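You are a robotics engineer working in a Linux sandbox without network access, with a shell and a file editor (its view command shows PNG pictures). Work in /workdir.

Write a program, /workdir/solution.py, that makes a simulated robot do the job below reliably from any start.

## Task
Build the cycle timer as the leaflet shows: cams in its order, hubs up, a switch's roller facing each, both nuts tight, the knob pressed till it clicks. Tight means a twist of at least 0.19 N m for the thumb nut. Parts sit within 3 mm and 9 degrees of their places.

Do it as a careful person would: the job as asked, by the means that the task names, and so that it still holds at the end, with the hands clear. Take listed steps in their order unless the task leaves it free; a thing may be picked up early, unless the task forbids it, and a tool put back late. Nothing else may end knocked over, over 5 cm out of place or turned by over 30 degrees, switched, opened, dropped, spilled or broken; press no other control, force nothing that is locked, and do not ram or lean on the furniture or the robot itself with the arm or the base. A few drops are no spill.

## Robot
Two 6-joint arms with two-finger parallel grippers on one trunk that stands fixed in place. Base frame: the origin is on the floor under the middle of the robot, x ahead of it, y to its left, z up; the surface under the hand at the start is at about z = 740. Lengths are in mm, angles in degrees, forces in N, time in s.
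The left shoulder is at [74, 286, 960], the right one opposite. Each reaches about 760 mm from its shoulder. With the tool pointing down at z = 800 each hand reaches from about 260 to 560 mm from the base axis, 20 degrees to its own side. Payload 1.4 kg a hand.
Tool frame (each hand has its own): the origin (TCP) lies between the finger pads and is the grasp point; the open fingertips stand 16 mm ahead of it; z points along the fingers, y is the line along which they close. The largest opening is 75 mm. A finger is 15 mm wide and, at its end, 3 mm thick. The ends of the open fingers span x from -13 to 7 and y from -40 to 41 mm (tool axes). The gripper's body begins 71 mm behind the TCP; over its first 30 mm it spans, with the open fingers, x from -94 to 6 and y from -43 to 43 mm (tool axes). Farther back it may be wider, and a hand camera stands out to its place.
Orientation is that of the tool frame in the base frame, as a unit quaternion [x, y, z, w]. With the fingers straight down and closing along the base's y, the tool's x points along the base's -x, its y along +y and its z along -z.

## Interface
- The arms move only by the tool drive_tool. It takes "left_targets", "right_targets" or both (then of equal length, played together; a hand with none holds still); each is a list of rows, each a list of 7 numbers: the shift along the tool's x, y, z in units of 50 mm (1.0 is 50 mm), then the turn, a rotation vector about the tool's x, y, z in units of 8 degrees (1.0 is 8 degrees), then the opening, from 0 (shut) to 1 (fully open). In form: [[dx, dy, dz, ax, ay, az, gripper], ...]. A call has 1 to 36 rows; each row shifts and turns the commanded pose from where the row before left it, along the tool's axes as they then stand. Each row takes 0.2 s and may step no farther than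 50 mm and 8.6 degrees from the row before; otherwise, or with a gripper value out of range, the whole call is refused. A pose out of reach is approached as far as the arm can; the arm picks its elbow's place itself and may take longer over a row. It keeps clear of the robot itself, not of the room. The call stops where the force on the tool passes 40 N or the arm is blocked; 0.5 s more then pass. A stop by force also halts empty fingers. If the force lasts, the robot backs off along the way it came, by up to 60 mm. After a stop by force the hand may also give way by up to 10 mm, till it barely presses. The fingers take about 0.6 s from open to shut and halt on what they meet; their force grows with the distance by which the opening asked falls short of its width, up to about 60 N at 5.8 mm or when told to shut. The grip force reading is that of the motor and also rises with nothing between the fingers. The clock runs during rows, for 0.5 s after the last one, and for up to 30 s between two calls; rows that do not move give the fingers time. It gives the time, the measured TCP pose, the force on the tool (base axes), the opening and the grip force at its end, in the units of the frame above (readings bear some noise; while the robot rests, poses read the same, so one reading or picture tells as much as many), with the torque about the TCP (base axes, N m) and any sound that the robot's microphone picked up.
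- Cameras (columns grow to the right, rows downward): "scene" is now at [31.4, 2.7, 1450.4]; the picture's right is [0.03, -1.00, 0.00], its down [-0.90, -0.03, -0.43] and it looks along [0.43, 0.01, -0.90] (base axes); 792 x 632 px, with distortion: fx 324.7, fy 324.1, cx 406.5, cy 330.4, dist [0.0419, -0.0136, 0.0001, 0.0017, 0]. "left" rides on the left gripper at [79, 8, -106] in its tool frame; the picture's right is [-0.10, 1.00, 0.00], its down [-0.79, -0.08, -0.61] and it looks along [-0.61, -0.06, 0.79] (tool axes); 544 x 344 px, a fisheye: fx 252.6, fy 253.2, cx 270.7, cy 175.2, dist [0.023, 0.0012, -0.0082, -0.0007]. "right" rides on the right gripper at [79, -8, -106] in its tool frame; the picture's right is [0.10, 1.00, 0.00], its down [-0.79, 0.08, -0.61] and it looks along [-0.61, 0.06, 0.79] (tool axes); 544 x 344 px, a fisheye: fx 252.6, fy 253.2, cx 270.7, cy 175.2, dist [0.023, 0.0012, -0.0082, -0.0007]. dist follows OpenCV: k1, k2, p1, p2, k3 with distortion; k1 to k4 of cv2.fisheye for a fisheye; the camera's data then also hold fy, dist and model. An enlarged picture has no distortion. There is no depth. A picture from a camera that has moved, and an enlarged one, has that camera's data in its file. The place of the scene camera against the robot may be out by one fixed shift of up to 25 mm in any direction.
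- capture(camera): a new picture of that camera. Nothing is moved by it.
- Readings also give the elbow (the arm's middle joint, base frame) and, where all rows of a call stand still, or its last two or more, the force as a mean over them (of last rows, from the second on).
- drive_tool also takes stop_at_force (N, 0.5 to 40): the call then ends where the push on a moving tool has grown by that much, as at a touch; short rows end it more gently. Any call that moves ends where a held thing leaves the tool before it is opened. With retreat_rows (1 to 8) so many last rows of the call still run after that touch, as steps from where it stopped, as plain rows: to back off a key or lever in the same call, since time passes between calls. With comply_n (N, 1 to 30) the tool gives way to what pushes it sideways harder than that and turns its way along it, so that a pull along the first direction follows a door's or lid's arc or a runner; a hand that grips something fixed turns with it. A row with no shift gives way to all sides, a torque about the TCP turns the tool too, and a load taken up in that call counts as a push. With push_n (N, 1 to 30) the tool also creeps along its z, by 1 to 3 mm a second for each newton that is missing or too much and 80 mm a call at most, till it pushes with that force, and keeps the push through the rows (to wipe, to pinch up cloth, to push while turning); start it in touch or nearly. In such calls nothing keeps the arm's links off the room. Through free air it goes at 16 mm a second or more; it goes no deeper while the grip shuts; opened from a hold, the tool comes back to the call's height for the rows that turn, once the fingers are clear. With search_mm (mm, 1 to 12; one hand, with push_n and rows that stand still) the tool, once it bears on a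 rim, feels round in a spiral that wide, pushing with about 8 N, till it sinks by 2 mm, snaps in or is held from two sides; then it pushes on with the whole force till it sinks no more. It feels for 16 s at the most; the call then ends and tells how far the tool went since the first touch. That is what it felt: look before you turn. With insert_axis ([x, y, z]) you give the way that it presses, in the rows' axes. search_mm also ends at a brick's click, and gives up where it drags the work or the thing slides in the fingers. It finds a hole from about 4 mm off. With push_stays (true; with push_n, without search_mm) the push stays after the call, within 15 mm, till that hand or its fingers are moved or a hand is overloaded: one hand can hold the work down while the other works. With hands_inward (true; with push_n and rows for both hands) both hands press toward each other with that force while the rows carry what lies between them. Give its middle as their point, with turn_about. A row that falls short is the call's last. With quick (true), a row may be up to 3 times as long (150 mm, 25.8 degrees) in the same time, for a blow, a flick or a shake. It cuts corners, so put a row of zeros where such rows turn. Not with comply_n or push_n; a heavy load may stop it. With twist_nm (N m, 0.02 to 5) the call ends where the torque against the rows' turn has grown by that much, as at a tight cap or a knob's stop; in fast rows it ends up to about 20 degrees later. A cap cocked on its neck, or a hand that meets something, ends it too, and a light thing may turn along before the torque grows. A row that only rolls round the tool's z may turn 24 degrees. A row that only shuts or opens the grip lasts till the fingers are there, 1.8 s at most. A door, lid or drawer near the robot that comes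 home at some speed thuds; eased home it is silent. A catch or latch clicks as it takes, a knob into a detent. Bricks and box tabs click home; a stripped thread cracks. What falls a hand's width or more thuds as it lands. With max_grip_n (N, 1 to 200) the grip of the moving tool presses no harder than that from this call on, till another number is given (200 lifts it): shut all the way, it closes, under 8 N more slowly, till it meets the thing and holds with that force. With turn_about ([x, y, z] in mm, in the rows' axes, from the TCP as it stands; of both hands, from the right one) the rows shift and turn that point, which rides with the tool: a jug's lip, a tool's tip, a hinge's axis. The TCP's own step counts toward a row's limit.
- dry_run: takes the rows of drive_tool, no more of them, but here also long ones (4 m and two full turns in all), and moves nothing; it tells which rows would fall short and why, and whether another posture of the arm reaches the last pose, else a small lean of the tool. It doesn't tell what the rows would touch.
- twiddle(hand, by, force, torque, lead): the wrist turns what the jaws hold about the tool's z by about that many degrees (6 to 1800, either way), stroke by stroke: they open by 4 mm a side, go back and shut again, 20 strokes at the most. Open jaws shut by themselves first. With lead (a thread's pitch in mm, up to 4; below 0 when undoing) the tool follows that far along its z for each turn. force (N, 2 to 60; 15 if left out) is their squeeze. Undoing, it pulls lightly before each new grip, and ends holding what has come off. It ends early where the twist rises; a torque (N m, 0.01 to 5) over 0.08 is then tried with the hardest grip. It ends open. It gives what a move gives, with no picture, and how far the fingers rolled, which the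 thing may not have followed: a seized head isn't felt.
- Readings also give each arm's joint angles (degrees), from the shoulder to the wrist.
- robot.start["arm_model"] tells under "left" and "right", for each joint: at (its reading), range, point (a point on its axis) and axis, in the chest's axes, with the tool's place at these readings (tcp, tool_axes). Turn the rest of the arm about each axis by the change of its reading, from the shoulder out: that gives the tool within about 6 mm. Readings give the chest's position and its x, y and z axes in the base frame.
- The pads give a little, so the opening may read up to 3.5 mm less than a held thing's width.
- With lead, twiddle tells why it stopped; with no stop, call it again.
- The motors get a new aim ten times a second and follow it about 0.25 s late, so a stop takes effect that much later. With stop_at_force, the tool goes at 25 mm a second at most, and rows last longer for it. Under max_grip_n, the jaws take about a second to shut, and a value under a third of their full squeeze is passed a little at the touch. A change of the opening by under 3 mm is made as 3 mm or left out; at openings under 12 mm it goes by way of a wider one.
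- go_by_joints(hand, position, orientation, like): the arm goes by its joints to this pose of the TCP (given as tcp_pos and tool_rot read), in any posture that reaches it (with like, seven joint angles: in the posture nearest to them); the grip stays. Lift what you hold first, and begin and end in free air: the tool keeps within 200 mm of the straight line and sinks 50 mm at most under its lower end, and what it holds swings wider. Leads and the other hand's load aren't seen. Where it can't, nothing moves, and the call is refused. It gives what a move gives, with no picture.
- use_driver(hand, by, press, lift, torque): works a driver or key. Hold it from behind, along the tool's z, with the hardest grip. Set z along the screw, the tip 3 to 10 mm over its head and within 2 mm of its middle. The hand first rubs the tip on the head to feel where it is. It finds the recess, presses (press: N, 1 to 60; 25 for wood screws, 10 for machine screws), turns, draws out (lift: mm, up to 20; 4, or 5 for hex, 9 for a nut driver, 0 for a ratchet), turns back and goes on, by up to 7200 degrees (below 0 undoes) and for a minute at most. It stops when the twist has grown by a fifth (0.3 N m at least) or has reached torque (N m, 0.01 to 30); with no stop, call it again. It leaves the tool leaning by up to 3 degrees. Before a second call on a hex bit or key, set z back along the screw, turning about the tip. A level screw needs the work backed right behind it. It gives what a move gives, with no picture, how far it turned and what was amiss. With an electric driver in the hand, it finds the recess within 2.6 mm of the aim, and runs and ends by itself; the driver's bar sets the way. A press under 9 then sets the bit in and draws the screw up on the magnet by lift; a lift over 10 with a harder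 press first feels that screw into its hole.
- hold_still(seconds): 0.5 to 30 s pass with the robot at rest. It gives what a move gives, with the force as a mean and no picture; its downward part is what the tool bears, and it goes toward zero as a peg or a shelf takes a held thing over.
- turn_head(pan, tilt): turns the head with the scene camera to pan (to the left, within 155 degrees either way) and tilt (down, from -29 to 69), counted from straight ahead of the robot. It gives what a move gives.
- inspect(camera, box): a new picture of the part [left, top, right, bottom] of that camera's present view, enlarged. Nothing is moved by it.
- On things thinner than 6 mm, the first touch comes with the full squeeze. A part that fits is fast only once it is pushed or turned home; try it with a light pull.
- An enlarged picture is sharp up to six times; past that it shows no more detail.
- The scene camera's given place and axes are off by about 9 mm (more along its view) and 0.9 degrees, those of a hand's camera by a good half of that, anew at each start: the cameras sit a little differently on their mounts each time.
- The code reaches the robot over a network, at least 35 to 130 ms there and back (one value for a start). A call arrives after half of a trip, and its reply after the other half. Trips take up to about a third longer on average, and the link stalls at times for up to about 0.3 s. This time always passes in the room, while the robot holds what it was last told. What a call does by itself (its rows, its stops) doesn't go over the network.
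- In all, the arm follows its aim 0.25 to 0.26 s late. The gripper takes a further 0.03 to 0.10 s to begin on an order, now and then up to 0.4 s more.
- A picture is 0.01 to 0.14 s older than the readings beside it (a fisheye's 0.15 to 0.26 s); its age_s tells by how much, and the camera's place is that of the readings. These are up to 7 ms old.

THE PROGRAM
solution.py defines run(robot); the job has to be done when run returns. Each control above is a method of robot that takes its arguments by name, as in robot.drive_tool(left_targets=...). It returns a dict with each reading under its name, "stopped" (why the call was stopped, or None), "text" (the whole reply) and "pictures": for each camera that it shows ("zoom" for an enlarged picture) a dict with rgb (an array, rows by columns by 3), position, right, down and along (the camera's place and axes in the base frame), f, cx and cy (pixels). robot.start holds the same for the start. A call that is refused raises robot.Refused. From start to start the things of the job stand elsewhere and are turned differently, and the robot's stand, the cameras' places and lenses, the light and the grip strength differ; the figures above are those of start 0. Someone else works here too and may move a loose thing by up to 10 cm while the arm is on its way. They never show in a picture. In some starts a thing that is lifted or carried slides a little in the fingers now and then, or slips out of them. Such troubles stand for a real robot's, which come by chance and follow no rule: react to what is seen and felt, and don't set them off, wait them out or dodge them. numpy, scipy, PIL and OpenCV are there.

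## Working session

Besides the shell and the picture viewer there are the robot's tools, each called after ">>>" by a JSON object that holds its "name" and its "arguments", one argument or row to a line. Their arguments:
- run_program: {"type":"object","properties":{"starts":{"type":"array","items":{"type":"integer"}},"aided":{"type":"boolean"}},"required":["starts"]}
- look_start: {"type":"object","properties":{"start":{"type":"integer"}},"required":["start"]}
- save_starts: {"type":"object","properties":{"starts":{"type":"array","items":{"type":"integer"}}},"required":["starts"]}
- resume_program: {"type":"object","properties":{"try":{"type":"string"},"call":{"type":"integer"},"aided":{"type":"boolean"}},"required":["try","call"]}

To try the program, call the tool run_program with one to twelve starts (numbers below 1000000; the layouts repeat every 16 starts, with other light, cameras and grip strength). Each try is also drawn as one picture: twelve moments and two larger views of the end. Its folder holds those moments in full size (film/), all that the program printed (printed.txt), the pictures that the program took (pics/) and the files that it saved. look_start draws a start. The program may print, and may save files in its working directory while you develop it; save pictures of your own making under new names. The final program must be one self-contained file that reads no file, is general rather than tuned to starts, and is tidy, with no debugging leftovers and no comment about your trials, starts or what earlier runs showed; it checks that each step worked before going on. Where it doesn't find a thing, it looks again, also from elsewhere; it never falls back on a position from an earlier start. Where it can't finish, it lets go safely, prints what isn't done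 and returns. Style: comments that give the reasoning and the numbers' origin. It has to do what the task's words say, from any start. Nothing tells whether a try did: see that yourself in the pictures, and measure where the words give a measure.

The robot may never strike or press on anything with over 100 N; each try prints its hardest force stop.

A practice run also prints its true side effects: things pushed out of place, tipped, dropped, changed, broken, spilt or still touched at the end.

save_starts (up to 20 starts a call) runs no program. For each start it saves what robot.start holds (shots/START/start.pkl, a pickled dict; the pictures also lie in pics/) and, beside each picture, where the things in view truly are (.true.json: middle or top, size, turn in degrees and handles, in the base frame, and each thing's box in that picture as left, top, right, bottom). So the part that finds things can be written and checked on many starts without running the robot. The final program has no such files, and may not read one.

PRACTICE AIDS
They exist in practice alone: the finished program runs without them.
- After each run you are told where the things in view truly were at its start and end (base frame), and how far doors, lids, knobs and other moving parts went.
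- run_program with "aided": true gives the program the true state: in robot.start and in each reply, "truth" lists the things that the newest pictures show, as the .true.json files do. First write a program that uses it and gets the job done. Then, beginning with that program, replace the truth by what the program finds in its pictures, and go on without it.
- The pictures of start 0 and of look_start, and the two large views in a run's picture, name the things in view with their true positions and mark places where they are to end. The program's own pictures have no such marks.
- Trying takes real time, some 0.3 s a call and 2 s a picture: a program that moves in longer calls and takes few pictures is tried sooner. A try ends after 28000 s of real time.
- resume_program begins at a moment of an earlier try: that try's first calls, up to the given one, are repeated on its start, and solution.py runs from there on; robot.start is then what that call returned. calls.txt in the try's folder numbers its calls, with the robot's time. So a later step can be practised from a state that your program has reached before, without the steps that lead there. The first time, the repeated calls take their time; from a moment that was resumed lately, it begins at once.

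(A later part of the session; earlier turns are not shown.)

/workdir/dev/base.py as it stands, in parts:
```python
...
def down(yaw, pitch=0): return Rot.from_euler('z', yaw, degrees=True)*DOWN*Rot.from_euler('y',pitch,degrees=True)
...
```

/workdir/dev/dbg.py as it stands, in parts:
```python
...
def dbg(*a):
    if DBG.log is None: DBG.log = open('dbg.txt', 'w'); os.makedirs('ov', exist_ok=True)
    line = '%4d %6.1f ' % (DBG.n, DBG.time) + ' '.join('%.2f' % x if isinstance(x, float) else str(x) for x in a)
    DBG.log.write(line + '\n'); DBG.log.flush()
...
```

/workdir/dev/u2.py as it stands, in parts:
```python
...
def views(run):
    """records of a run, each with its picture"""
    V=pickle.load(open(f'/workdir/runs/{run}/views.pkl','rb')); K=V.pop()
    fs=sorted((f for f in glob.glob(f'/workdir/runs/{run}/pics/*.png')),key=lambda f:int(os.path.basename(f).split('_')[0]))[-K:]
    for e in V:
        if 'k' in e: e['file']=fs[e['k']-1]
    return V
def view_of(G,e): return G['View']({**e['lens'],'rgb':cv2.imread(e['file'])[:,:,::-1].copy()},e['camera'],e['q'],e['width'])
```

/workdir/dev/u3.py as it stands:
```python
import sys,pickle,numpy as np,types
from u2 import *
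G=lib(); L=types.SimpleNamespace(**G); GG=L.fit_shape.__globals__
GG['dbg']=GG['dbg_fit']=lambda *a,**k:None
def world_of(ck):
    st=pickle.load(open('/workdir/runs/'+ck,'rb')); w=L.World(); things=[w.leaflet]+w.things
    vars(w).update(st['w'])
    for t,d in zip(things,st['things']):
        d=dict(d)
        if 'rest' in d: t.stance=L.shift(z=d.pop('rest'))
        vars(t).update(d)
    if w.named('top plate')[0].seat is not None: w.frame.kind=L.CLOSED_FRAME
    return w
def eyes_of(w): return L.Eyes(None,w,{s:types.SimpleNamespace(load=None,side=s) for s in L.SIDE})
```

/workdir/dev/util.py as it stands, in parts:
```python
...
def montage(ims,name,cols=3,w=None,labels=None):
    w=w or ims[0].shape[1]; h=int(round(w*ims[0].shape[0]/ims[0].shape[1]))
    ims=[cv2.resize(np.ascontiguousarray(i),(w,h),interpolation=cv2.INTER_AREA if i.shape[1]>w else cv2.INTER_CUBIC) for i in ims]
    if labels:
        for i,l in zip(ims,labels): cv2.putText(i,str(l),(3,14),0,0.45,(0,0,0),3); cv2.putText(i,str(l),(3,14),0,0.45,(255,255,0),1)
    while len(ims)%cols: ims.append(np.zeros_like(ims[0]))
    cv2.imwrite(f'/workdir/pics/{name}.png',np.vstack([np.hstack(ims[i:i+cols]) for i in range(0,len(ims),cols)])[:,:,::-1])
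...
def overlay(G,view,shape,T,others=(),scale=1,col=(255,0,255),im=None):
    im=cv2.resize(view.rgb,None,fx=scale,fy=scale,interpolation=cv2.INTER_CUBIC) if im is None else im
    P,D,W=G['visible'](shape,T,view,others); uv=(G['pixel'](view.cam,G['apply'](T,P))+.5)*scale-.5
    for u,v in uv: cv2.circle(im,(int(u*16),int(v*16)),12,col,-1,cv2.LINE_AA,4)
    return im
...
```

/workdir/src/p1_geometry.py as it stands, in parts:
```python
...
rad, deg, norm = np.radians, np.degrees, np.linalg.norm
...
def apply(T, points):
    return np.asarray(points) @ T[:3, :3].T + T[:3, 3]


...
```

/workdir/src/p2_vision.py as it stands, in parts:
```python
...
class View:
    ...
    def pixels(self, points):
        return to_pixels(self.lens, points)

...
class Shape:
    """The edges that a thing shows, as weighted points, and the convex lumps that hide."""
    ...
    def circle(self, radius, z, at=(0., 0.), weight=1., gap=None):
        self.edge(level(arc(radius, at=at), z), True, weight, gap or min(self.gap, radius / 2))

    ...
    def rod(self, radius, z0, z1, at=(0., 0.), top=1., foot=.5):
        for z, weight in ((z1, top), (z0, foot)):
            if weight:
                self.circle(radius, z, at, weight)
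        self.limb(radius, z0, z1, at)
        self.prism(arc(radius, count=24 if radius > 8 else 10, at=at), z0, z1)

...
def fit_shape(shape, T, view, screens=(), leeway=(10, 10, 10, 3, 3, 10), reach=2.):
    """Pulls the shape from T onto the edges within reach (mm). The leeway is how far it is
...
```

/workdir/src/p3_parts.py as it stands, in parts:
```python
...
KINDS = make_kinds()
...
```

>>> {"name": "run_program", "arguments": {
  "starts": [0,1,2,3,4,5,6,7,8,9,10,13],
  "aided": true
}}

```text
start 0: the program ran to its end; ended at 412 s after 199 calls; force stops 0; side effects: none; picture: runs/026_start0/film.png
truly, at the start (base frame, mm): timer frame middle [448.0, 14.0, 799.0], turned 131.0 degrees; ratchet wheel middle [318.0, 16.0, 744.0], turned -158.0 degrees; switch spacer middle [571.0, -214.0, 744.0], turned 139.0 degrees; blue cam middle [278.0, 90.0, 745.0], turned -17.0 degrees; micro switch middle [483.0, -384.0, 745.0], turned 2.0 degrees; green cam middle [467.0, 185.0, 745.0], turned 134.0 degrees; micro switch middle [648.0, -400.0, 745.0], turned -89.0 degrees; yellow cam middle [196.0, 8.0, 745.0], turned -48.0 degrees; micro switch middle [483.0, -217.0, 745.0], turned -71.0 degrees; red cam middle [363.0, 112.0, 745.0], turned 26.0 degrees; micro switch middle [451.0, -298.0, 745.0], turned 66.0 degrees; white cam middle [366.0, 253.0, 745.0], turned 134.0 degrees; micro switch middle [614.0, -288.0, 745.0], turned 174.0 degrees; top plate middle [635.0, -162.0, 753.0], turned -63.0 degrees; cycle dial middle [195.0, 238.0, 744.0], turned -60.0 degrees; thumb nut middle [579.0, -22.0, 748.0], turned 22.0 degrees
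truly, at the end (base frame, mm): timer frame middle [448.0, 14.0, 799.0], turned 131.0 degrees; ratchet wheel middle [318.0, 15.0, 744.0], turned -158.0 degrees; switch spacer middle [427.0, -139.0, 744.0], turned 78.0 degrees; blue cam middle [272.0, 164.0, 745.0], turned -81.0 degrees; micro switch middle [483.0, -384.0, 745.0], turned 2.0 degrees; green cam middle [467.0, 185.0, 745.0], turned 134.0 degrees; micro switch middle [648.0, -400.0, 745.0], turned -89.0 degrees; yellow cam middle [196.0, 8.0, 745.0], turned -48.0 degrees; micro switch middle [483.0, -217.0, 745.0], turned -71.0 degrees; red cam middle [363.0, 112.0, 745.0], turned 26.0 degrees; micro switch middle [451.0, -298.0, 745.0], turned 66.0 degrees; white cam middle [366.0, 253.0, 745.0], turned 134.0 degrees; micro switch middle [614.0, -288.0, 745.0], turned 174.0 degrees; top plate middle [635.0, -162.0, 753.0], turned -63.0 degrees; cycle dial middle [195.0, 238.0, 744.0], turned -60.0 degrees; thumb nut middle [579.0, -22.0, 748.0], turned 22.0 degrees
The cycle timer is built.
steps left 0 sim 412 real 775 cpu 56

start 1: the program ran to its end; ended at 587 s after 310 calls; force stops 0; side effects: none; picture: runs/026_start1/film.png
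truly, at the start (base frame, mm): timer frame middle [456.0, 196.0, 799.0], turned -179.0 degrees; ratchet wheel middle [299.0, 306.0, 744.0], turned -43.0 degrees; switch spacer middle [302.0, 186.0, 744.0], turned -39.0 degrees; blue cam middle [530.0, 443.0, 745.0], turned -15.0 degrees; micro switch middle [465.0, -183.0, 745.0], turned -3.0 degrees; green cam middle [507.0, 31.0, 745.0], turned -60.0 degrees; micro switch middle [315.0, -242.0, 745.0], turned -28.0 degrees; yellow cam middle [429.0, 405.0, 745.0], turned -96.0 degrees; micro switch middle [322.0, -143.0, 745.0], turned 10.0 degrees; red cam middle [384.0, 308.0, 745.0], turned 65.0 degrees; micro switch middle [381.0, -77.0, 745.0], turned 134.0 degrees; white cam middle [539.0, 322.0, 745.0], turned 51.0 degrees; micro switch middle [401.0, 25.0, 745.0], turned -44.0 degrees; top plate middle [588.0, -55.0, 753.0], turned -82.0 degrees; cycle dial middle [363.0, 473.0, 744.0], turned -91.0 degrees; thumb nut middle [606.0, 77.0, 748.0], turned -70.0 degrees
truly, at the end (base frame, mm): timer frame middle [456.0, 196.0, 799.0], turned -179.0 degrees; ratchet wheel middle [299.0, 306.0, 744.0], turned -43.0 degrees; switch spacer middle [302.0, 186.0, 744.0], turned -39.0 degrees; blue cam middle [530.0, 443.0, 745.0], turned -15.0 degrees; micro switch middle [465.0, -183.0, 745.0], turned -3.0 degrees; green cam middle [507.0, 31.0, 745.0], turned -60.0 degrees; micro switch middle [315.0, -242.0, 745.0], turned -28.0 degrees; yellow cam middle [429.0, 405.0, 745.0], turned -96.0 degrees; micro switch middle [322.0, -143.0, 745.0], turned 10.0 degrees; red cam middle [397.0, 316.0, 745.0], turned -40.0 degrees; micro switch middle [381.0, -77.0, 745.0], turned 134.0 degrees; white cam middle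 [539.0, 322.0, 745.0], turned 51.0 degrees; micro switch middle [401.0, 25.0, 745.0], turned -44.0 degrees; top plate middle [588.0, -55.0, 753.0], turned -82.0 degrees; cycle dial middle [323.0, 417.0, 744.0], turned 35.0 degrees; thumb nut middle [606.0, 77.0, 748.0], turned -70.0 degrees
The cycle timer is built.
steps left 0 sim 586 real 1119 cpu 79

start 2: the program ran to its end; ended at 700 s after 349 calls; force stops 0; side effects: none; picture: runs/026_start2/film.png
truly, at the start (base frame, mm): timer frame middle [514.0, 145.0, 799.0], turned 96.0 degrees; ratchet wheel middle [332.0, 66.0, 744.0], turned 143.0 degrees; switch spacer middle [387.0, 215.0, 744.0], turned -54.0 degrees; blue cam middle [641.0, 323.0, 745.0], turned -126.0 degrees; micro switch middle [465.0, -19.0, 745.0], turned 66.0 degrees; green cam middle [619.0, 75.0, 745.0], turned 31.0 degrees; micro switch middle [285.0, -12.0, 745.0], turned -116.0 degrees; yellow cam middle [611.0, 447.0, 745.0], turned -142.0 degrees; micro switch middle [362.0, -151.0, 745.0], turned -82.0 degrees; red cam middle [685.0, 154.0, 745.0], turned -71.0 degrees; micro switch middle [390.0, -282.0, 745.0], turned -17.0 degrees; white cam middle [585.0, 281.0, 745.0], turned -118.0 degrees; micro switch middle [492.0, -232.0, 745.0], turned 100.0 degrees; top plate middle [561.0, -101.0, 753.0], turned -117.0 degrees; cycle dial middle [763.0, 210.0, 744.0], turned 24.0 degrees; thumb nut middle [408.0, 25.0, 748.0], turned 77.0 degrees
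truly, at the end (base frame, mm): timer frame middle [514.0, 145.0, 799.0], turned 96.0 degrees; ratchet wheel middle [332.0, 66.0, 744.0], turned 143.0 degrees; switch spacer middle [371.0, -46.0, 744.0], turned -120.0 degrees; blue cam middle [641.0, 323.0, 745.0], turned -126.0 degrees; micro switch middle [465.0, -19.0, 745.0], turned 66.0 degrees; green cam middle [619.0, 75.0, 745.0], turned 31.0 degrees; micro switch middle [285.0, -12.0, 745.0], turned -116.0 degrees; yellow cam middle [611.0, 447.0, 745.0], turned -142.0 degrees; micro switch middle [362.0, -151.0, 745.0], turned -82.0 degrees; red cam middle [685.0, 154.0, 745.0], turned -71.0 degrees; micro switch middle [390.0, -282.0, 745.0], turned -17.0 degrees; white cam middle [520.0, 372.0, 745.0], turned -80.0 degrees; micro switch middle [492.0, -232.0, 745.0], turned 100.0 degrees; top plate middle [561.0, -101.0, 753.0], turned -117.0 degrees; cycle dial middle [763.0, 210.0, 744.0], turned 24.0 degrees; thumb nut middle [408.0, 25.0, 748.0], turned 77.0 degrees
The cycle timer is built.
steps left 0 sim 700 real 1285 cpu 89

start 3: the program ran to its end; ended at 520 s after 306 calls; force stops 0; side effects: none; picture: runs/026_start3/film.png
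truly, at the start (base frame, mm): timer frame middle [429.0, 178.0, 799.0], turned -68.0 degrees; ratchet wheel middle [277.0, 286.0, 744.0], turned -37.0 degrees; switch spacer middle [278.0, 184.0, 744.0], turned -61.0 degrees; blue cam middle [550.0, 257.0, 745.0], turned -129.0 degrees; micro switch middle [563.0, -141.0, 745.0], turned 6.0 degrees; green cam middle [548.0, 400.0, 745.0], turned 6.0 degrees; micro switch middle [503.0, -60.0, 745.0], turned -82.0 degrees; yellow cam middle [317.0, 370.0, 745.0], turned -89.0 degrees; micro switch middle [537.0, 177.0, 745.0], turned 54.0 degrees; red cam middle [404.0, 323.0, 745.0], turned 35.0 degrees; micro switch middle [312.0, -141.0, 745.0], turned 178.0 degrees; white cam middle [523.0, 479.0, 745.0], turned 77.0 degrees; micro switch middle [433.0, -117.0, 745.0], turned -43.0 degrees; top plate middle [587.0, 32.0, 753.0], turned -108.0 degrees; cycle dial middle [344.0, 559.0, 744.0], turned -99.0 degrees; thumb nut middle [330.0, -45.0, 748.0], turned -175.0 degrees
truly, at the end (base frame, mm): timer frame middle [429.0, 178.0, 799.0], turned -68.0 degrees; ratchet wheel middle [279.0, 280.0, 744.0], turned -20.0 degrees; switch spacer middle [278.0, 184.0, 744.0], turned -61.0 degrees; blue cam middle [550.0, 257.0, 745.0], turned -129.0 degrees; micro switch middle [563.0, -141.0, 745.0], turned 6.0 degrees; green cam middle [548.0, 400.0, 745.0], turned 6.0 degrees; micro switch middle [503.0, -60.0, 745.0], turned -82.0 degrees; yellow cam middle [317.0, 370.0, 745.0], turned -89.0 degrees; micro switch middle [537.0, 177.0, 745.0], turned 54.0 degrees; red cam middle [404.0, 323.0, 745.0], turned 35.0 degrees; micro switch middle [312.0, -141.0, 745.0], turned 178.0 degrees; white cam middle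 [458.0, 402.0, 745.0], turned 159.0 degrees; micro switch middle [433.0, -117.0, 745.0], turned -43.0 degrees; top plate middle [587.0, 32.0, 753.0], turned -108.0 degrees; cycle dial middle [344.0, 559.0, 744.0], turned -99.0 degrees; thumb nut middle [368.0, 26.0, 748.0], turned -8.0 degrees
The cycle timer is built.
steps left 0 sim 520 real 925 cpu 83

start 4: the program ran to its end; ended at 498 s after 256 calls; force stops 0; side effects: none; picture: runs/026_start4/film.png
truly, at the start (base frame, mm): timer frame middle [540.0, 174.0, 799.0], turned -93.0 degrees; ratchet wheel middle [439.0, 210.0, 744.0], turned 21.0 degrees; switch spacer middle [335.0, 11.0, 744.0], turned -47.0 degrees; blue cam middle [562.0, 310.0, 745.0], turned -77.0 degrees; micro switch middle [408.0, -73.0, 745.0], turned -114.0 degrees; green cam middle [649.0, 306.0, 745.0], turned -20.0 degrees; micro switch middle [378.0, 90.0, 745.0], turned 27.0 degrees; yellow cam middle [658.0, 377.0, 745.0], turned -83.0 degrees; micro switch middle [538.0, -214.0, 745.0], turned -46.0 degrees; red cam middle [478.0, 349.0, 745.0], turned -40.0 degrees; micro switch middle [337.0, -70.0, 745.0], turned 35.0 degrees; white cam middle [642.0, 135.0, 745.0], turned 96.0 degrees; micro switch middle [478.0, -116.0, 745.0], turned 133.0 degrees; top plate middle [629.0, -40.0, 753.0], turned -89.0 degrees; cycle dial middle [370.0, 515.0, 744.0], turned -106.0 degrees; thumb nut middle [445.0, 117.0, 748.0], turned -180.0 degrees
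truly, at the end (base frame, mm): timer frame middle [540.0, 174.0, 799.0], turned -93.0 degrees; ratchet wheel middle [439.0, 210.0, 744.0], turned 21.0 degrees; switch spacer middle [335.0, 11.0, 744.0], turned -47.0 degrees; blue cam middle [562.0, 310.0, 745.0], turned -77.0 degrees; micro switch middle [408.0, -73.0, 745.0], turned -114.0 degrees; green cam middle [649.0, 306.0, 745.0], turned -20.0 degrees; micro switch middle [378.0, 90.0, 745.0], turned 27.0 degrees; yellow cam middle [658.0, 377.0, 745.0], turned -83.0 degrees; micro switch middle [538.0, -214.0, 745.0], turned -46.0 degrees; red cam middle [478.0, 349.0, 745.0], turned -40.0 degrees; micro switch middle [337.0, -70.0, 745.0], turned 35.0 degrees; white cam middle [536.0, -8.0, 745.0], turned -160.0 degrees; micro switch middle [478.0, -116.0, 745.0], turned 133.0 degrees; top plate middle [629.0, -40.0, 753.0], turned -89.0 degrees; cycle dial middle [373.0, 343.0, 744.0], turned 141.0 degrees; thumb nut middle [445.0, 117.0, 748.0], turned -180.0 degrees
The cycle timer is built.
steps left 0 sim 498 real 932 cpu 99

start 5: the program ran to its end; ended at 684 s after 351 calls; force stops 0; side effects: none; picture: runs/026_start5/film.png
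truly, at the start (base frame, mm): timer frame middle [467.0, 150.0, 799.0], turned -93.0 degrees; ratchet wheel middle [317.0, 209.0, 744.0], turned -92.0 degrees; switch spacer middle [395.0, -40.0, 744.0], turned -167.0 degrees; blue cam middle [332.0, 297.0, 745.0], turned -86.0 degrees; micro switch middle [366.0, 47.0, 745.0], turned 149.0 degrees; green cam middle [597.0, 302.0, 745.0], turned -93.0 degrees; micro switch middle [501.0, -235.0, 745.0], turned 121.0 degrees; yellow cam middle [434.0, 444.0, 745.0], turned -51.0 degrees; micro switch middle [389.0, -191.0, 745.0], turned -173.0 degrees; red cam middle [613.0, 112.0, 745.0], turned -62.0 degrees; micro switch middle [260.0, -127.0, 745.0], turned -72.0 degrees; white cam middle [652.0, 385.0, 745.0], turned -83.0 degrees; micro switch middle [310.0, -55.0, 745.0], turned -70.0 degrees; top plate middle [524.0, -59.0, 753.0], turned -107.0 degrees; cycle dial middle [449.0, 529.0, 744.0], turned -85.0 degrees; thumb nut middle [608.0, 203.0, 748.0], turned 152.0 degrees
truly, at the end (base frame, mm): timer frame middle [467.0, 150.0, 799.0], turned -93.0 degrees; ratchet wheel middle [420.0, 344.0, 744.0], turned 80.0 degrees; switch spacer middle [395.0, -40.0, 744.0], turned -167.0 degrees; blue cam middle [332.0, 297.0, 745.0], turned -86.0 degrees; micro switch middle [366.0, 47.0, 745.0], turned 149.0 degrees; green cam middle [597.0, 302.0, 745.0], turned -93.0 degrees; micro switch middle [501.0, -235.0, 745.0], turned 121.0 degrees; yellow cam middle [434.0, 444.0, 745.0], turned -51.0 degrees; micro switch middle [389.0, -191.0, 745.0], turned -173.0 degrees; red cam middle [613.0, 112.0, 745.0], turned -62.0 degrees; micro switch middle [260.0, -127.0, 745.0], turned -72.0 degrees; white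 cam middle [528.0, 405.0, 745.0], turned 80.0 degrees; micro switch middle [310.0, -55.0, 745.0], turned -70.0 degrees; top plate middle [524.0, -59.0, 753.0], turned -107.0 degrees; cycle dial middle [449.0, 529.0, 744.0], turned -85.0 degrees; thumb nut middle [608.0, 203.0, 748.0], turned 152.0 degrees
The cycle timer is built.
steps left 0 sim 684 real 1290 cpu 94

start 6: the program ran to its end; ended at 344 s after 189 calls; force stops 0; side effects: none; picture: runs/026_start6/film.png
truly, at the start (base frame, mm): timer frame middle [377.0, 137.0, 799.0], turned -85.0 degrees; ratchet wheel middle [430.0, 297.0, 744.0], turned 82.0 degrees; switch spacer middle [575.0, -140.0, 744.0], turned -37.0 degrees; blue cam middle [387.0, 424.0, 745.0], turned -51.0 degrees; micro switch middle [403.0, -12.0, 745.0], turned -61.0 degrees; green cam middle [280.0, 158.0, 745.0], turned 47.0 degrees; micro switch middle [312.0, -131.0, 745.0], turned 58.0 degrees; yellow cam middle [281.0, 249.0, 745.0], turned -86.0 degrees; micro switch middle [322.0, -42.0, 745.0], turned -160.0 degrees; red cam middle [536.0, 157.0, 745.0], turned 137.0 degrees; micro switch middle [236.0, -105.0, 745.0], turned -74.0 degrees; white cam middle [472.0, 386.0, 745.0], turned -68.0 degrees; micro switch middle [365.0, -266.0, 745.0], turned 45.0 degrees; top plate middle [479.0, -39.0, 753.0], turned -81.0 degrees; cycle dial middle [357.0, 516.0, 744.0], turned -128.0 degrees; thumb nut middle [472.0, 135.0, 748.0], turned -97.0 degrees
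truly, at the end (base frame, mm): 
The cycle timer is built.
steps left 0 sim 344 real 667 cpu 54

start 7: the program ran to its end; ended at 407 s after 200 calls; force stops 0; side effects: none; picture: runs/026_start7/film.png
truly, at the start (base frame, mm): timer frame middle [416.0, 198.0, 799.0], turned -83.0 degrees; ratchet wheel middle [297.0, 318.0, 744.0], turned -87.0 degrees; switch spacer middle [544.0, -171.0, 744.0], turned 9.0 degrees; blue cam middle [413.0, 450.0, 745.0], turned -83.0 degrees; micro switch middle [628.0, -102.0, 745.0], turned 149.0 degrees; green cam middle [520.0, 170.0, 745.0], turned 67.0 degrees; micro switch middle [225.0, -164.0, 745.0], turned 96.0 degrees; yellow cam middle [567.0, 386.0, 745.0], turned -98.0 degrees; micro switch middle [363.0, -215.0, 745.0], turned -91.0 degrees; red cam middle [516.0, 267.0, 745.0], turned -58.0 degrees; micro switch middle [265.0, 89.0, 745.0], turned -67.0 degrees; white cam middle [437.0, 38.0, 745.0], turned -55.0 degrees; micro switch middle [428.0, -67.0, 745.0], turned 101.0 degrees; top plate middle [498.0, -74.0, 753.0], turned -89.0 degrees; cycle dial middle [498.0, 413.0, 744.0], turned -102.0 degrees; thumb nut middle [356.0, 66.0, 748.0], turned -32.0 degrees
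truly, at the end (base frame, mm): timer frame middle [416.0, 198.0, 799.0], turned -83.0 degrees; ratchet wheel middle [342.0, 375.0, 744.0], turned -61.0 degrees; switch spacer middle [544.0, -171.0, 744.0], turned 9.0 degrees; blue cam middle [413.0, 450.0, 745.0], turned -83.0 degrees; micro switch middle [628.0, -102.0, 745.0], turned 149.0 degrees; green cam middle [520.0, 170.0, 745.0], turned 67.0 degrees; micro switch middle [225.0, -164.0, 745.0], turned 96.0 degrees; yellow cam middle [567.0, 386.0, 745.0], turned -98.0 degrees; micro switch middle [363.0, -215.0, 745.0], turned -91.0 degrees; red cam middle [516.0, 267.0, 745.0], turned -58.0 degrees; micro switch middle [265.0, 89.0, 745.0], turned -67.0 degrees; white cam middle [322.0, -10.0, 745.0], turned -41.0 degrees; micro switch middle [428.0, -67.0, 745.0], turned 101.0 degrees; top plate middle [498.0, -74.0, 753.0], turned -89.0 degrees; cycle dial middle [498.0, 413.0, 744.0], turned -102.0 degrees; thumb nut middle [415.0, 46.0, 748.0], turned 174.0 degrees
The cycle timer is built.
steps left 0 sim 407 real 785 cpu 64

start 8: the program ran to its end; ended at 527 s after 280 calls; force stops 0; side effects: none; picture: runs/026_start8/film.png
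truly, at the start (base frame, mm): timer frame middle [406.0, 170.0, 799.0], turned -96.0 degrees; ratchet wheel middle [268.0, 216.0, 744.0], turned 25.0 degrees; switch spacer middle [208.0, -168.0, 744.0], turned 75.0 degrees; blue cam middle [548.0, 407.0, 745.0], turned -173.0 degrees; micro switch middle [395.0, 36.0, 745.0], turned -139.0 degrees; green cam middle [529.0, 328.0, 745.0], turned 63.0 degrees; micro switch middle [337.0, -113.0, 745.0], turned 121.0 degrees; yellow cam middle [324.0, 461.0, 745.0], turned -90.0 degrees; micro switch middle [330.0, -194.0, 745.0], turned 13.0 degrees; red cam middle [288.0, 38.0, 745.0], turned 57.0 degrees; micro switch middle [213.0, 47.0, 745.0], turned -135.0 degrees; white cam middle [523.0, 76.0, 745.0], turned -96.0 degrees; micro switch middle [399.0, -228.0, 745.0], turned -142.0 degrees; top plate middle [491.0, -59.0, 753.0], turned -96.0 degrees; cycle dial middle [451.0, 369.0, 744.0], turned -132.0 degrees; thumb nut middle [544.0, 132.0, 748.0], turned 101.0 degrees
truly, at the end (base frame, mm): timer frame middle [406.0, 170.0, 799.0], turned -97.0 degrees; ratchet wheel middle [268.0, 216.0, 744.0], turned 25.0 degrees; switch spacer middle [208.0, -168.0, 744.0], turned 75.0 degrees; blue cam middle [548.0, 407.0, 745.0], turned -173.0 degrees; micro switch middle [395.0, 36.0, 745.0], turned -139.0 degrees; green cam middle [529.0, 328.0, 745.0], turned 63.0 degrees; micro switch middle [337.0, -113.0, 745.0], turned 121.0 degrees; yellow cam middle [324.0, 461.0, 745.0], turned -90.0 degrees; micro switch middle [330.0, -194.0, 745.0], turned 13.0 degrees; red cam middle [308.0, -11.0, 745.0], turned -40.0 degrees; micro switch middle [213.0, 47.0, 745.0], turned -135.0 degrees; white cam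 middle [523.0, 76.0, 745.0], turned -96.0 degrees; micro switch middle [399.0, -228.0, 745.0], turned -142.0 degrees; top plate middle [491.0, -59.0, 753.0], turned -96.0 degrees; cycle dial middle [427.0, 405.0, 744.0], turned -39.0 degrees; thumb nut middle [544.0, 132.0, 748.0], turned 101.0 degrees
The cycle timer is built.
steps left 0 sim 526 real 987 cpu 85

start 9: the program ran to its end; ended at 605 s after 287 calls; force stops 0; side effects: none; picture: runs/026_start9/film.png
truly, at the start (base frame, mm): timer frame middle [421.0, 165.0, 799.0], turned -93.0 degrees; ratchet wheel middle [539.0, 106.0, 744.0], turned 13.0 degrees; switch spacer middle [301.0, -192.0, 744.0], turned 171.0 degrees; blue cam middle [459.0, 410.0, 745.0], turned -77.0 degrees; micro switch middle [522.0, 196.0, 745.0], turned -14.0 degrees; green cam middle [549.0, 301.0, 745.0], turned -102.0 degrees; micro switch middle [288.0, 220.0, 745.0], turned -92.0 degrees; yellow cam middle [360.0, 438.0, 745.0], turned -78.0 degrees; micro switch middle [308.0, 88.0, 745.0], turned 39.0 degrees; red cam middle [396.0, 305.0, 745.0], turned 153.0 degrees; micro switch middle [380.0, -205.0, 745.0], turned -9.0 degrees; white cam middle [468.0, 340.0, 745.0], turned 83.0 degrees; micro switch middle [567.0, -205.0, 745.0], turned -164.0 degrees; top plate middle [478.0, -85.0, 753.0], turned -132.0 degrees; cycle dial middle [334.0, 542.0, 744.0], turned -136.0 degrees; thumb nut middle [231.0, 74.0, 748.0], turned -114.0 degrees
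truly, at the end (base frame, mm): timer frame middle [421.0, 165.0, 799.0], turned -93.0 degrees; ratchet wheel middle [539.0, 106.0, 744.0], turned 13.0 degrees; switch spacer middle [301.0, -192.0, 744.0], turned 171.0 degrees; blue cam middle [459.0, 410.0, 745.0], turned -77.0 degrees; micro switch middle [522.0, 196.0, 745.0], turned -14.0 degrees; green cam middle [549.0, 301.0, 745.0], turned -102.0 degrees; micro switch middle [288.0, 220.0, 745.0], turned -92.0 degrees; yellow cam middle [360.0, 438.0, 745.0], turned -78.0 degrees; micro switch middle [308.0, 88.0, 745.0], turned 39.0 degrees; red cam middle [396.0, 305.0, 745.0], turned 153.0 degrees; micro switch middle [380.0, -205.0, 745.0], turned -9.0 degrees; white cam middle [544.0, 396.0, 745.0], turned 140.0 degrees; micro switch middle [567.0, -205.0, 745.0], turned -164.0 degrees; top plate middle [478.0, -85.0, 753.0], turned -132.0 degrees; cycle dial middle [528.0, 483.0, 744.0], turned -141.0 degrees; thumb nut middle [336.0, -54.0, 748.0], turned -113.0 degrees
The cycle timer is built.
steps left 0 sim 605 real 1068 cpu 100

start 10: the program ran to its end; ended at 574 s after 331 calls; force stops 0; side effects: none; picture: runs/026_start10/film.png
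truly, at the start (base frame, mm): timer frame middle [485.0, 150.0, 799.0], turned -88.0 degrees; ratchet wheel middle [518.0, 416.0, 744.0], turned -119.0 degrees; switch spacer middle [495.0, -168.0, 744.0], turned -93.0 degrees; blue cam middle [418.0, 369.0, 745.0], turned -72.0 degrees; micro switch middle [574.0, 98.0, 745.0], turned 163.0 degrees; green cam middle [432.0, 271.0, 745.0], turned 94.0 degrees; micro switch middle [301.0, -53.0, 745.0], turned 172.0 degrees; yellow cam middle [252.0, 324.0, 745.0], turned -43.0 degrees; micro switch middle [399.0, -85.0, 745.0], turned 117.0 degrees; red cam middle [381.0, 102.0, 745.0], turned 70.0 degrees; micro switch middle [293.0, 103.0, 745.0], turned 161.0 degrees; white cam middle [390.0, 193.0, 745.0], turned -121.0 degrees; micro switch middle [348.0, -225.0, 745.0], turned -70.0 degrees; top plate middle [570.0, -53.0, 753.0], turned -60.0 degrees; cycle dial middle [309.0, 507.0, 744.0], turned -140.0 degrees; thumb nut middle [269.0, 21.0, 748.0], turned -162.0 degrees
truly, at the end (base frame, mm): timer frame middle [485.0, 150.0, 799.0], turned -88.0 degrees; ratchet wheel middle [323.0, 383.0, 744.0], turned -100.0 degrees; switch spacer middle [495.0, -168.0, 744.0], turned -93.0 degrees; blue cam middle [418.0, 369.0, 745.0], turned -72.0 degrees; micro switch middle [574.0, 98.0, 745.0], turned 163.0 degrees; green cam middle [432.0, 271.0, 745.0], turned 94.0 degrees; micro switch middle [301.0, -53.0, 745.0], turned 172.0 degrees; yellow cam middle [249.0, 325.0, 745.0], turned 80.0 degrees; micro switch middle [399.0, -85.0, 745.0], turned 117.0 degrees; red cam middle [381.0, 102.0, 745.0], turned 70.0 degrees; micro switch middle [293.0, 103.0, 745.0], turned 161.0 degrees; white cam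 middle [390.0, 193.0, 745.0], turned -121.0 degrees; micro switch middle [348.0, -225.0, 745.0], turned -70.0 degrees; top plate middle [570.0, -53.0, 753.0], turned -60.0 degrees; cycle dial middle [309.0, 507.0, 744.0], turned -140.0 degrees; thumb nut middle [269.0, 21.0, 748.0], turned -162.0 degrees
The cycle timer is built.
steps left 0 sim 574 real 1056 cpu 118

start 13: the program ran to its end; ended at 726 s after 376 calls; force stops 0; side effects: none; picture: runs/026_start13/film.png
truly, at the start (base frame, mm): timer frame middle [415.0, 206.0, 799.0], turned -177.0 degrees; ratchet wheel middle [223.0, 223.0, 744.0], turned -35.0 degrees; switch spacer middle [206.0, -117.0, 744.0], turned -147.0 degrees; blue cam middle [367.0, 397.0, 745.0], turned -34.0 degrees; micro switch middle [370.0, -155.0, 745.0], turned -148.0 degrees; green cam middle [450.0, 62.0, 745.0], turned -27.0 degrees; micro switch middle [248.0, 4.0, 745.0], turned -1.0 degrees; yellow cam middle [251.0, 309.0, 745.0], turned -75.0 degrees; micro switch middle [344.0, 93.0, 745.0], turned -82.0 degrees; red cam middle [398.0, 302.0, 745.0], turned 165.0 degrees; micro switch middle [329.0, -40.0, 745.0], turned -161.0 degrees; white cam middle [273.0, 125.0, 745.0], turned -125.0 degrees; micro switch middle [338.0, -227.0, 745.0], turned -106.0 degrees; top plate middle [463.0, -63.0, 753.0], turned -95.0 degrees; cycle dial middle [424.0, 492.0, 744.0], turned -104.0 degrees; thumb nut middle [188.0, 43.0, 748.0], turned -4.0 degrees
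truly, at the end (base frame, mm): 
The cycle timer is built.
steps left 0 sim 726 real 1253 cpu 89
```

```bash
cd /workdir; cat > dev/ev.sh <<'E'
for d in runs/$1; do echo "=== $(basename $d)"; grep -E "UPSET|JUDGED|RECOVERED|put down.*tilt [1-9]|TROUBLE|STOPPED|drag " $d/dbg.txt | sed -E 's/put down ([a-z ]+)\[.*\] tilt ([0-9]+).*/release \2/; s/ rest 0 lean 0 \[[^]]*\]//; s/TRUTH \[\(\[[^]]*\], ([0-9]+)\)\]/T\1/; s/TRUTH \[\]/T?/; s/^ *([0-9]+) +[0-9.]+ /\1 /; s/JUDGED [a-z ]+ lie/J/' | cut -c1-110 | tr '\n' ';' | sed 's/; *\([0-9]* UPSET [a-z]\)/\n\1/g' ; echo; done
E
bash dev/ev.sh '026*'
```

```text
=== 026_start0
29 UPSET spacer;53 release 33;64 J 0 T0;70 RECOVERED spacer
75 UPSET blue cam;94 release 65;97 STOPPED drive_tool stopped in row 7 (right hand): the arm was blocked (forearm on something outside); the c;99 STOPPED drive_tool stopped in row 4 (right hand): the arm was blocked (forearm on something outside); the c;99 TROUBLE the right arm was stopped: stopped in row 4 (right hand): the arm was blocked (forearm on something;109 J 180 T180;115 release 66;128 J 0 rest 5 lean 2 [267. 167.] T0;134 RECOVERED blue cam
139 UPSET knob;150 release 109;165 J 90 T?;171 release 27;186 J 0 T?;192 RECOVERED knob;
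=== 026_start1
13 UPSET red cam;41 release 67;52 J 180 T?;58 release 66;69 J 0 T0;75 RECOVERED red cam
80 UPSET knob;89 release 107;100 J 90 T?;103 J 90 T?;109 release 90;117 J 90 T?;123 release 27;134 J 180 T?;140 release 105;166 JUDGED knob None [498. 139.] T?;174 J 90 T?;177 J 90 T?;183 release 27;196 J 180 T?;202 release 106;215 J 90 T?;221 release 90;229 J 90 T?;235 release 26;246 J 0 T?;252 RECOVERED knob
257 UPSET dial;266 release 66;277 J 180 T?;280 J 180 T?;286 release 66;297 J 0 T0;303 RECOVERED dial;
=== 026_start10
13 UPSET thumb nut;35 release 108
43 UPSET again 52.00;46 J 128 T?;52 release 128;60 J 128 T?;66 release 23;77 J 0 T?;80 J 180 T?;83 J 0 rest 0 lean 10 [343. 287.] T?;86 J 180 T?;89 J 0 rest 0 lean 10 [344. 288.] T?;92 J 180 T?;95 J 0 T?;98 J 180 T?;101 J 0 T?;104 J 180 T?;107 J 0 rest 0 lean 11 [343. 288.] T?;110 J 180 T?;110 TROUBLE the thumb nut could not be picked up ;115 J 0 T?;118 J 180 T?;121 J 0 T?;124 J 180 T?;127 J 0 T?;130 J 180 T?;133 J 0 T?;136 J 180 T?;139 J 0 T?;142 J 180 T?;145 J 0 rest 0 lean 10 [343. 287.] T?;148 J 180 T?;148 TROUBLE the thumb nut could not be picked up 
150 UPSET yellow cam;257 TROUBLE the yellow cam was not found ;273 RECOVERED yellow cam
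278 UPSET ratchet wheel;287 release 67;298 J 180 T?;304 release 66;315 J 0 T0;318 J 0 T0;324 RECOVERED ratchet wheel;
=== 026_start13
38 UPSET ratchet wheel;47 release 180;76 release 67;87 JUDGED ratchet wheel None [ 297. -160.] T?;95 J 180 T?;100 JUDGED ratchet wheel None [ 297. -160.] T?;176 TROUBLE the ratchet wheel was not found 
178 UPSET switch;197 release 67;208 J 0 T?;214 RECOVERED switch
219 UPSET knob;228 release 106
236 UPSET again 90.00;239 J 90 T?;245 release 90;255 J 90 T?;260 J 90 T?;265 J 90 T?;270 J 90 T?;275 J 90 T?;280 J 90 T?;285 J 90 T?;290 J 90 T?;295 J 90 T?;300 J 90 T?;305 J 90 T?;305 TROUBLE the knob could not be picked up ;310 J 90 T?;316 release 24;329 J 180 T?;335 release 109;346 J 90 T?;352 release 24;363 J 0 T?;369 RECOVERED knob;
=== 026_start2
13 UPSET spacer;35 release 35;63 J 0 T0;69 RECOVERED spacer
74 UPSET white cam;83 release 67;94 JUDGED white cam None [509. 307.] T?;109 J 180 T180;115 release 66;126 J 180 T180;132 release 66;143 J 180 T?;149 release 66;160 J 0 T0;166 RECOVERED white cam
171 UPSET knob;180 release 106
188 UPSET again 90.00;191 J 90 T?;194 J 90 T?;197 J 90 T?;203 release 90;211 J 90 T?;214 J 90 T?;217 J 90 T?;220 J 90 T?;223 J 90 T?;226 J 90 T?;229 J 90 T?;232 J 90 T?;235 J 90 T?;235 TROUBLE the knob could not be picked up ;247 J 90 T?;253 release 24;264 J 180 T?;270 release 108;281 J 90 T?;287 release 28;298 J 180 T?;304 release 108;317 J 90 T?;323 release 26;336 J 0 T?;342 RECOVERED knob;
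=== 026_start3
100 UPSET ratchet wheel;187 TROUBLE the ratchet wheel was not found ;203 RECOVERED ratchet wheel
208 UPSET thumb nut;217 release 109;228 J 52 T54;234 release 10;245 J 0 T0;251 RECOVERED thumb nut
256 UPSET white cam;265 release 67;276 J 180 T180;282 release 66;293 J 0 T0;299 RECOVERED white cam;
=== 026_start4
13 UPSET dial;35 release 66;46 J 180 T?;49 J 180 T?;52 J 180 T?;58 release 66;69 J 0 T0;75 RECOVERED dial
80 UPSET white cam;89 release 67;115 J 180 T180;121 release 67;134 J 0 T0;140 RECOVERED white cam
145 UPSET thumb nut;154 release 106
171 UPSET again 90.00;174 J 90 T?;180 release 24;191 J 180 T?;194 J 0 T?;197 J 180 T?;200 J 0 T?;203 J 0 T?;209 TROUBLE the thumb nut is not seen in the fingers ;219 J 180 T?;222 J 0 T?;225 J 180 T?;228 J 0 T?;231 J 180 T?;234 J 0 T?;237 J 180 T?;240 J 0 T?;243 J 180 T?;246 J 0 T?;249 J 180 T?;252 J 0 T?;252 TROUBLE the thumb nut could not be picked up ;
=== 026_start5
13 UPSET white cam;35 release 67;46 J 0 T0;52 RECOVERED white cam
57 UPSET ratchet wheel;66 release 66;77 J 180 T?;80 J 180 T?;86 release 66;97 J 0 T0;103 RECOVERED ratchet wheel
108 UPSET knob;117 release 110
125 UPSET again 90.00;128 J 90 T?;134 release 90;142 J 90 T?;145 J 90 T?;148 J 90 T?;151 J 90 T?;154 J 90 T?;157 J 90 T?;160 J 90 T?;163 J 90 T?;166 J 90 T?;169 J 90 T?;172 J 90 T?;172 TROUBLE the knob could not be picked up ;184 J 90 T?;190 release 27;201 J 180 T?;207 release 106;218 J 0 rest 5 lean 10 [365. 152.] T?;221 J 90 rest 16 lean 9 [369. 148.] T?;224 JUDGED knob None [375. 155.] T?;230 J 90 T?;236 release 27;247 J 180 T?;253 release 106;264 J 90 T?;270 release 24;281 J 180 T?;287 release 107;307 J 90 T?;313 release 90;321 J 90 T?;327 release 26;338 J 0 T?;344 RECOVERED knob;
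=== 026_start6
13 UPSET spacer;35 release 24;46 J 0 T0;52 RECOVERED spacer
57 UPSET thumb nut;81 release 106
89 UPSET again 90.00;92 J 90 T90;98 release 24;109 J 0 T180;112 J 0 T180;118 TROUBLE the thumb nut is not seen in the fingers ;135 J 180 T?;138 J 0 T?;141 J 0 T?;147 TROUBLE the thumb nut is not seen in the fingers 
154 UPSET switch;165 release 67;176 J 0 T?;182 RECOVERED switch;
=== 026_start7
13 UPSET ratchet wheel;35 release 66;46 J 180 T180;49 J 180 T180;55 release 66;66 J 0 T0;72 RECOVERED ratchet wheel
77 UPSET white cam;101 release 67;116 J 180 T180;122 release 66;135 J 0 T0;141 RECOVERED white cam
146 UPSET thumb nut;157 release 109;159 STOPPED drive_tool stopped in row 16 (right hand): the held thing left the tool; the commanded pose is now;159 TROUBLE the right arm was stopped: stopped in row 16 (right hand): the held thing left the tool; the comma;170 J 180 T?;176 release 107;187 J 0 T0;193 RECOVERED thumb nut;
=== 026_start8
13 UPSET red cam;35 release 66;61 J 180 T180;64 J 180 T180;67 J 180 rest 4 lean 2 [315. -41.] T180;72 J 180 T180;77 J 180 T180;80 J 180 T180;86 release 66;101 J 0 T0;107 RECOVERED red cam
112 UPSET knob;121 release 109
129 UPSET again 90.00;132 J 90 T?;135 J 90 T?;141 release 23;152 J 180 T?;158 release 107;169 J 90 T?;172 J 90 T?;178 TROUBLE the knob is not seen in the fingers ;180 release 24;191 J 180 T?;197 release 107;208 J 90 T?;211 J 90 T?;214 J 90 T?;220 TROUBLE the knob is not seen in the fingers ;222 release 24
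227 UPSET dial;236 release 66;247 J 180 T180;250 J 180 T180;256 release 65;267 J 0 T0;273 RECOVERED dial;
=== 026_start9
13 UPSET thumb nut;35 release 107
43 UPSET again 90.00;61 J 90 T90;67 release 24;80 J 0 T?;85 J 180 T?;90 J 0 T?;95 J 180 T?;100 J 0 T?;105 J 180 T?;110 J 0 T?;115 J 180 T?;120 J 0 T?;125 J 180 T?;130 J 0 T?;135 J 180 T?;135 TROUBLE the thumb nut could not be picked up ;142 J 0 T?;147 J 180 T?;152 J 0 T?;157 J 0 T?;163 RECOVERED thumb nut
168 UPSET dial;177 release 66;197 J 180 T180;200 J 180 T180;206 release 67;226 J 0 T0;232 RECOVERED dial
237 UPSET white cam;246 release 67;257 J 180 T180;263 release 67;274 J 0 T0;280 RECOVERED white cam;
```

```bash
cd /workdir/dev; cat > t53.py <<'E'
from u3 import *
# raw views of the fallen parts
name=sys.argv[1]; ims=[]; labs=[]
for run in sorted(glob.glob('/workdir/runs/026*')):
    V=[e for e in views(os.path.basename(run)) if e['name'].startswith('fallen '+name)]
    ns=sorted({e['n'] for e in V}); last=None; same=0
    for n in ns:
        es=[e for e in V if e['n']==n]; b=max(es,key=lambda e:e['score'])
        same = same+1 if last is not None and n-last<=5 else 0; last=n
        if same>1: continue
        v=view_of(G,b); c=v.pixels(L.apply(b['T'],(0,0,9))); r=int(v.f/np.linalg.norm(b['T'][:3,3])*float(sys.argv[2]))
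        im=cv2.getRectSubPix(v.rgb,(2*r,2*r),tuple(map(float,c)))
        im=(255*(im/255.)**.6).astype(np.uint8)
        ims.append(cv2.resize(im,(200,200))); labs.append('%s/%d '%(run.split('start')[1],n)+' '.join('%d'%(100*e['score']) for e in es))
print(len(ims)); k=int(sys.argv[3]) if len(sys.argv)>3 else 0
montage(ims[k:k+35],'a',7,200,labs[k:k+35])
E
python3 t53.py 'thumb nut' 22
```

```text
23
```

View /workdir/pics/a.png

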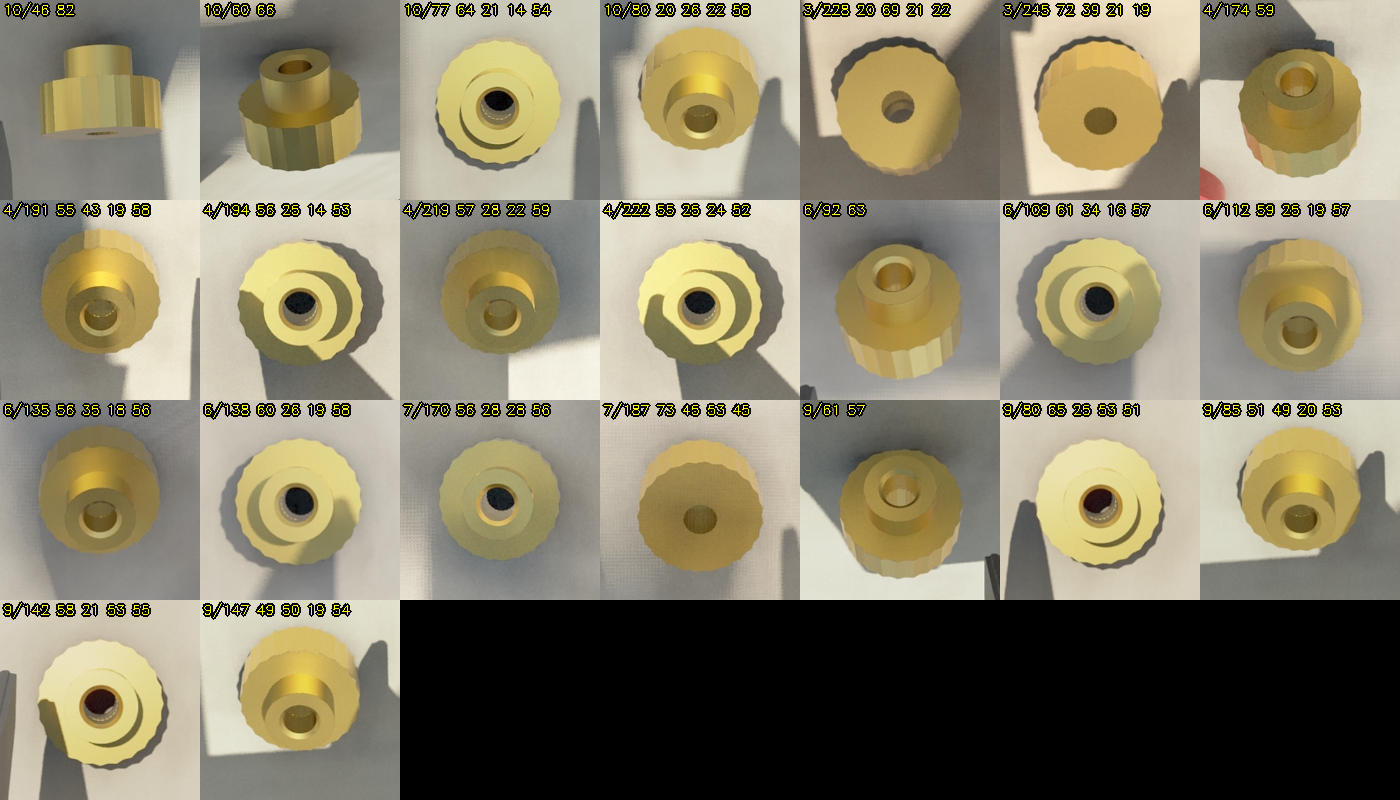

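```bash
cd /workdir/dev; cat > t54.py <<'E'
from u3 import *
cases=[('10',77),('10',80),('4',191),('4',194),('4',219),('6',109),('6',112),('6',135),('7',170),('9',80),('9',85),('9',147),('10',46),('10',60),('4',174),('6',92),('9',61)]
D=[]
up=L.KINDS['thumb nut']
for s,n in cases:
    es=[e for e in views('026_start'+s) if e['n']==n and e['name'].startswith('fallen')]
    e=es[-1]; v=view_of(G,e)
    if len(es)==4: T=e['T']@up.lies[3].lie
    else:
        c=[e['T']@k.lie for k in up.lies[1:3]]; T=max(c,key=lambda T:L.fit_shape(up.shape,T,v,(),(1,1,1,1,1,1),.5).score)
    D.append((v,T))
def mk(p):
    s=L.Shape(17.,.8); s.rod(p['R'],p['h'],p['H'],foot=.8); s.rod(p['r'],0,p['h'],top=p['wt'],foot=p['wf']); s.circle(3.24,p['H'],gap=.5); s.circle(p['c'],0,gap=.7); s.circle(p['ci'],p['cz'],weight=p['wi'],gap=.7); return s
def sc(p):
    s=mk(p); return np.array([L.fit_shape(s,T,v,(),(3,3,5,2,2,3),1.).score for v,T in D])
p=dict(R=12.32,h=7.,H=17.,r=6.9,c=4.4,ci=3.24,cz=1.1,wt=0,wf=.5,wi=.7)
best=sc(p); print(best)
for rnd in range(3):
    for k,st in (('c',.1),('r',.1),('h',.25),('H',.25),('R',.08),('ci',.1),('cz',.25)):
        for d in (1,-1,2,-2):
            q=dict(p); q[k]=round(p[k]+d*st,3); s=sc(q)
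            if s.mean()>best.mean(): p,best=q,s
    print(p,best.mean(),best)
s=mk(p); montage([overlay(G,v,s,L.fit_shape(s,T,v,(),(3,3,5,2,2,3),1.).T,scale=2)[int(c[1]*2)-200:int(c[1]*2)+200,max(0,int(c[0]*2)-200):int(c[0]*2)+200] for v,T in D[::2] for c in [v.pixels(L.apply(T,(0,0,9)))]],'b',3,400)
E
python3 t54.py; python3 t53.py knob 24
```

```text
[0.55 0.58 0.59 0.54 0.6  0.6  0.58 0.59 0.56 0.5  0.57 0.54 0.83 0.67 0.6  0.64 0.59]
{'R': 12.24, 'h': 7.0, 'H': 16.75, 'r': 7.0, 'c': 4.1, 'ci': 3.24, 'cz': 1.1, 'wt': 0, 'wf': 0.5, 'wi': 0.7} 0.7183125201961899 [0.7  0.73 0.73 0.74 0.71 0.75 0.72 0.71 0.7  0.7  0.7  0.68 0.79 0.73 0.73 0.71 0.68]
{'R': 12.16, 'h': 7.0, 'H': 16.75, 'r': 6.9, 'c': 4.1, 'ci': 3.24, 'cz': 1.1, 'wt': 0, 'wf': 0.5, 'wi': 0.7} 0.7238913418475084 [0.72 0.74 0.74 0.73 0.7  0.77 0.73 0.72 0.72 0.69 0.7  0.68 0.8  0.72 0.74 0.72 0.7 ]
{'R': 12.16, 'h': 7.0, 'H': 16.75, 'r': 6.9, 'c': 4.1, 'ci': 3.24, 'cz': 1.1, 'wt': 0, 'wf': 0.5, 'wi': 0.7} 0.7238913418475084 [0.72 0.74 0.74 0.73 0.7  0.77 0.73 0.72 0.72 0.69 0.7  0.68 0.8  0.72 0.74 0.72 0.7 ]
51
```

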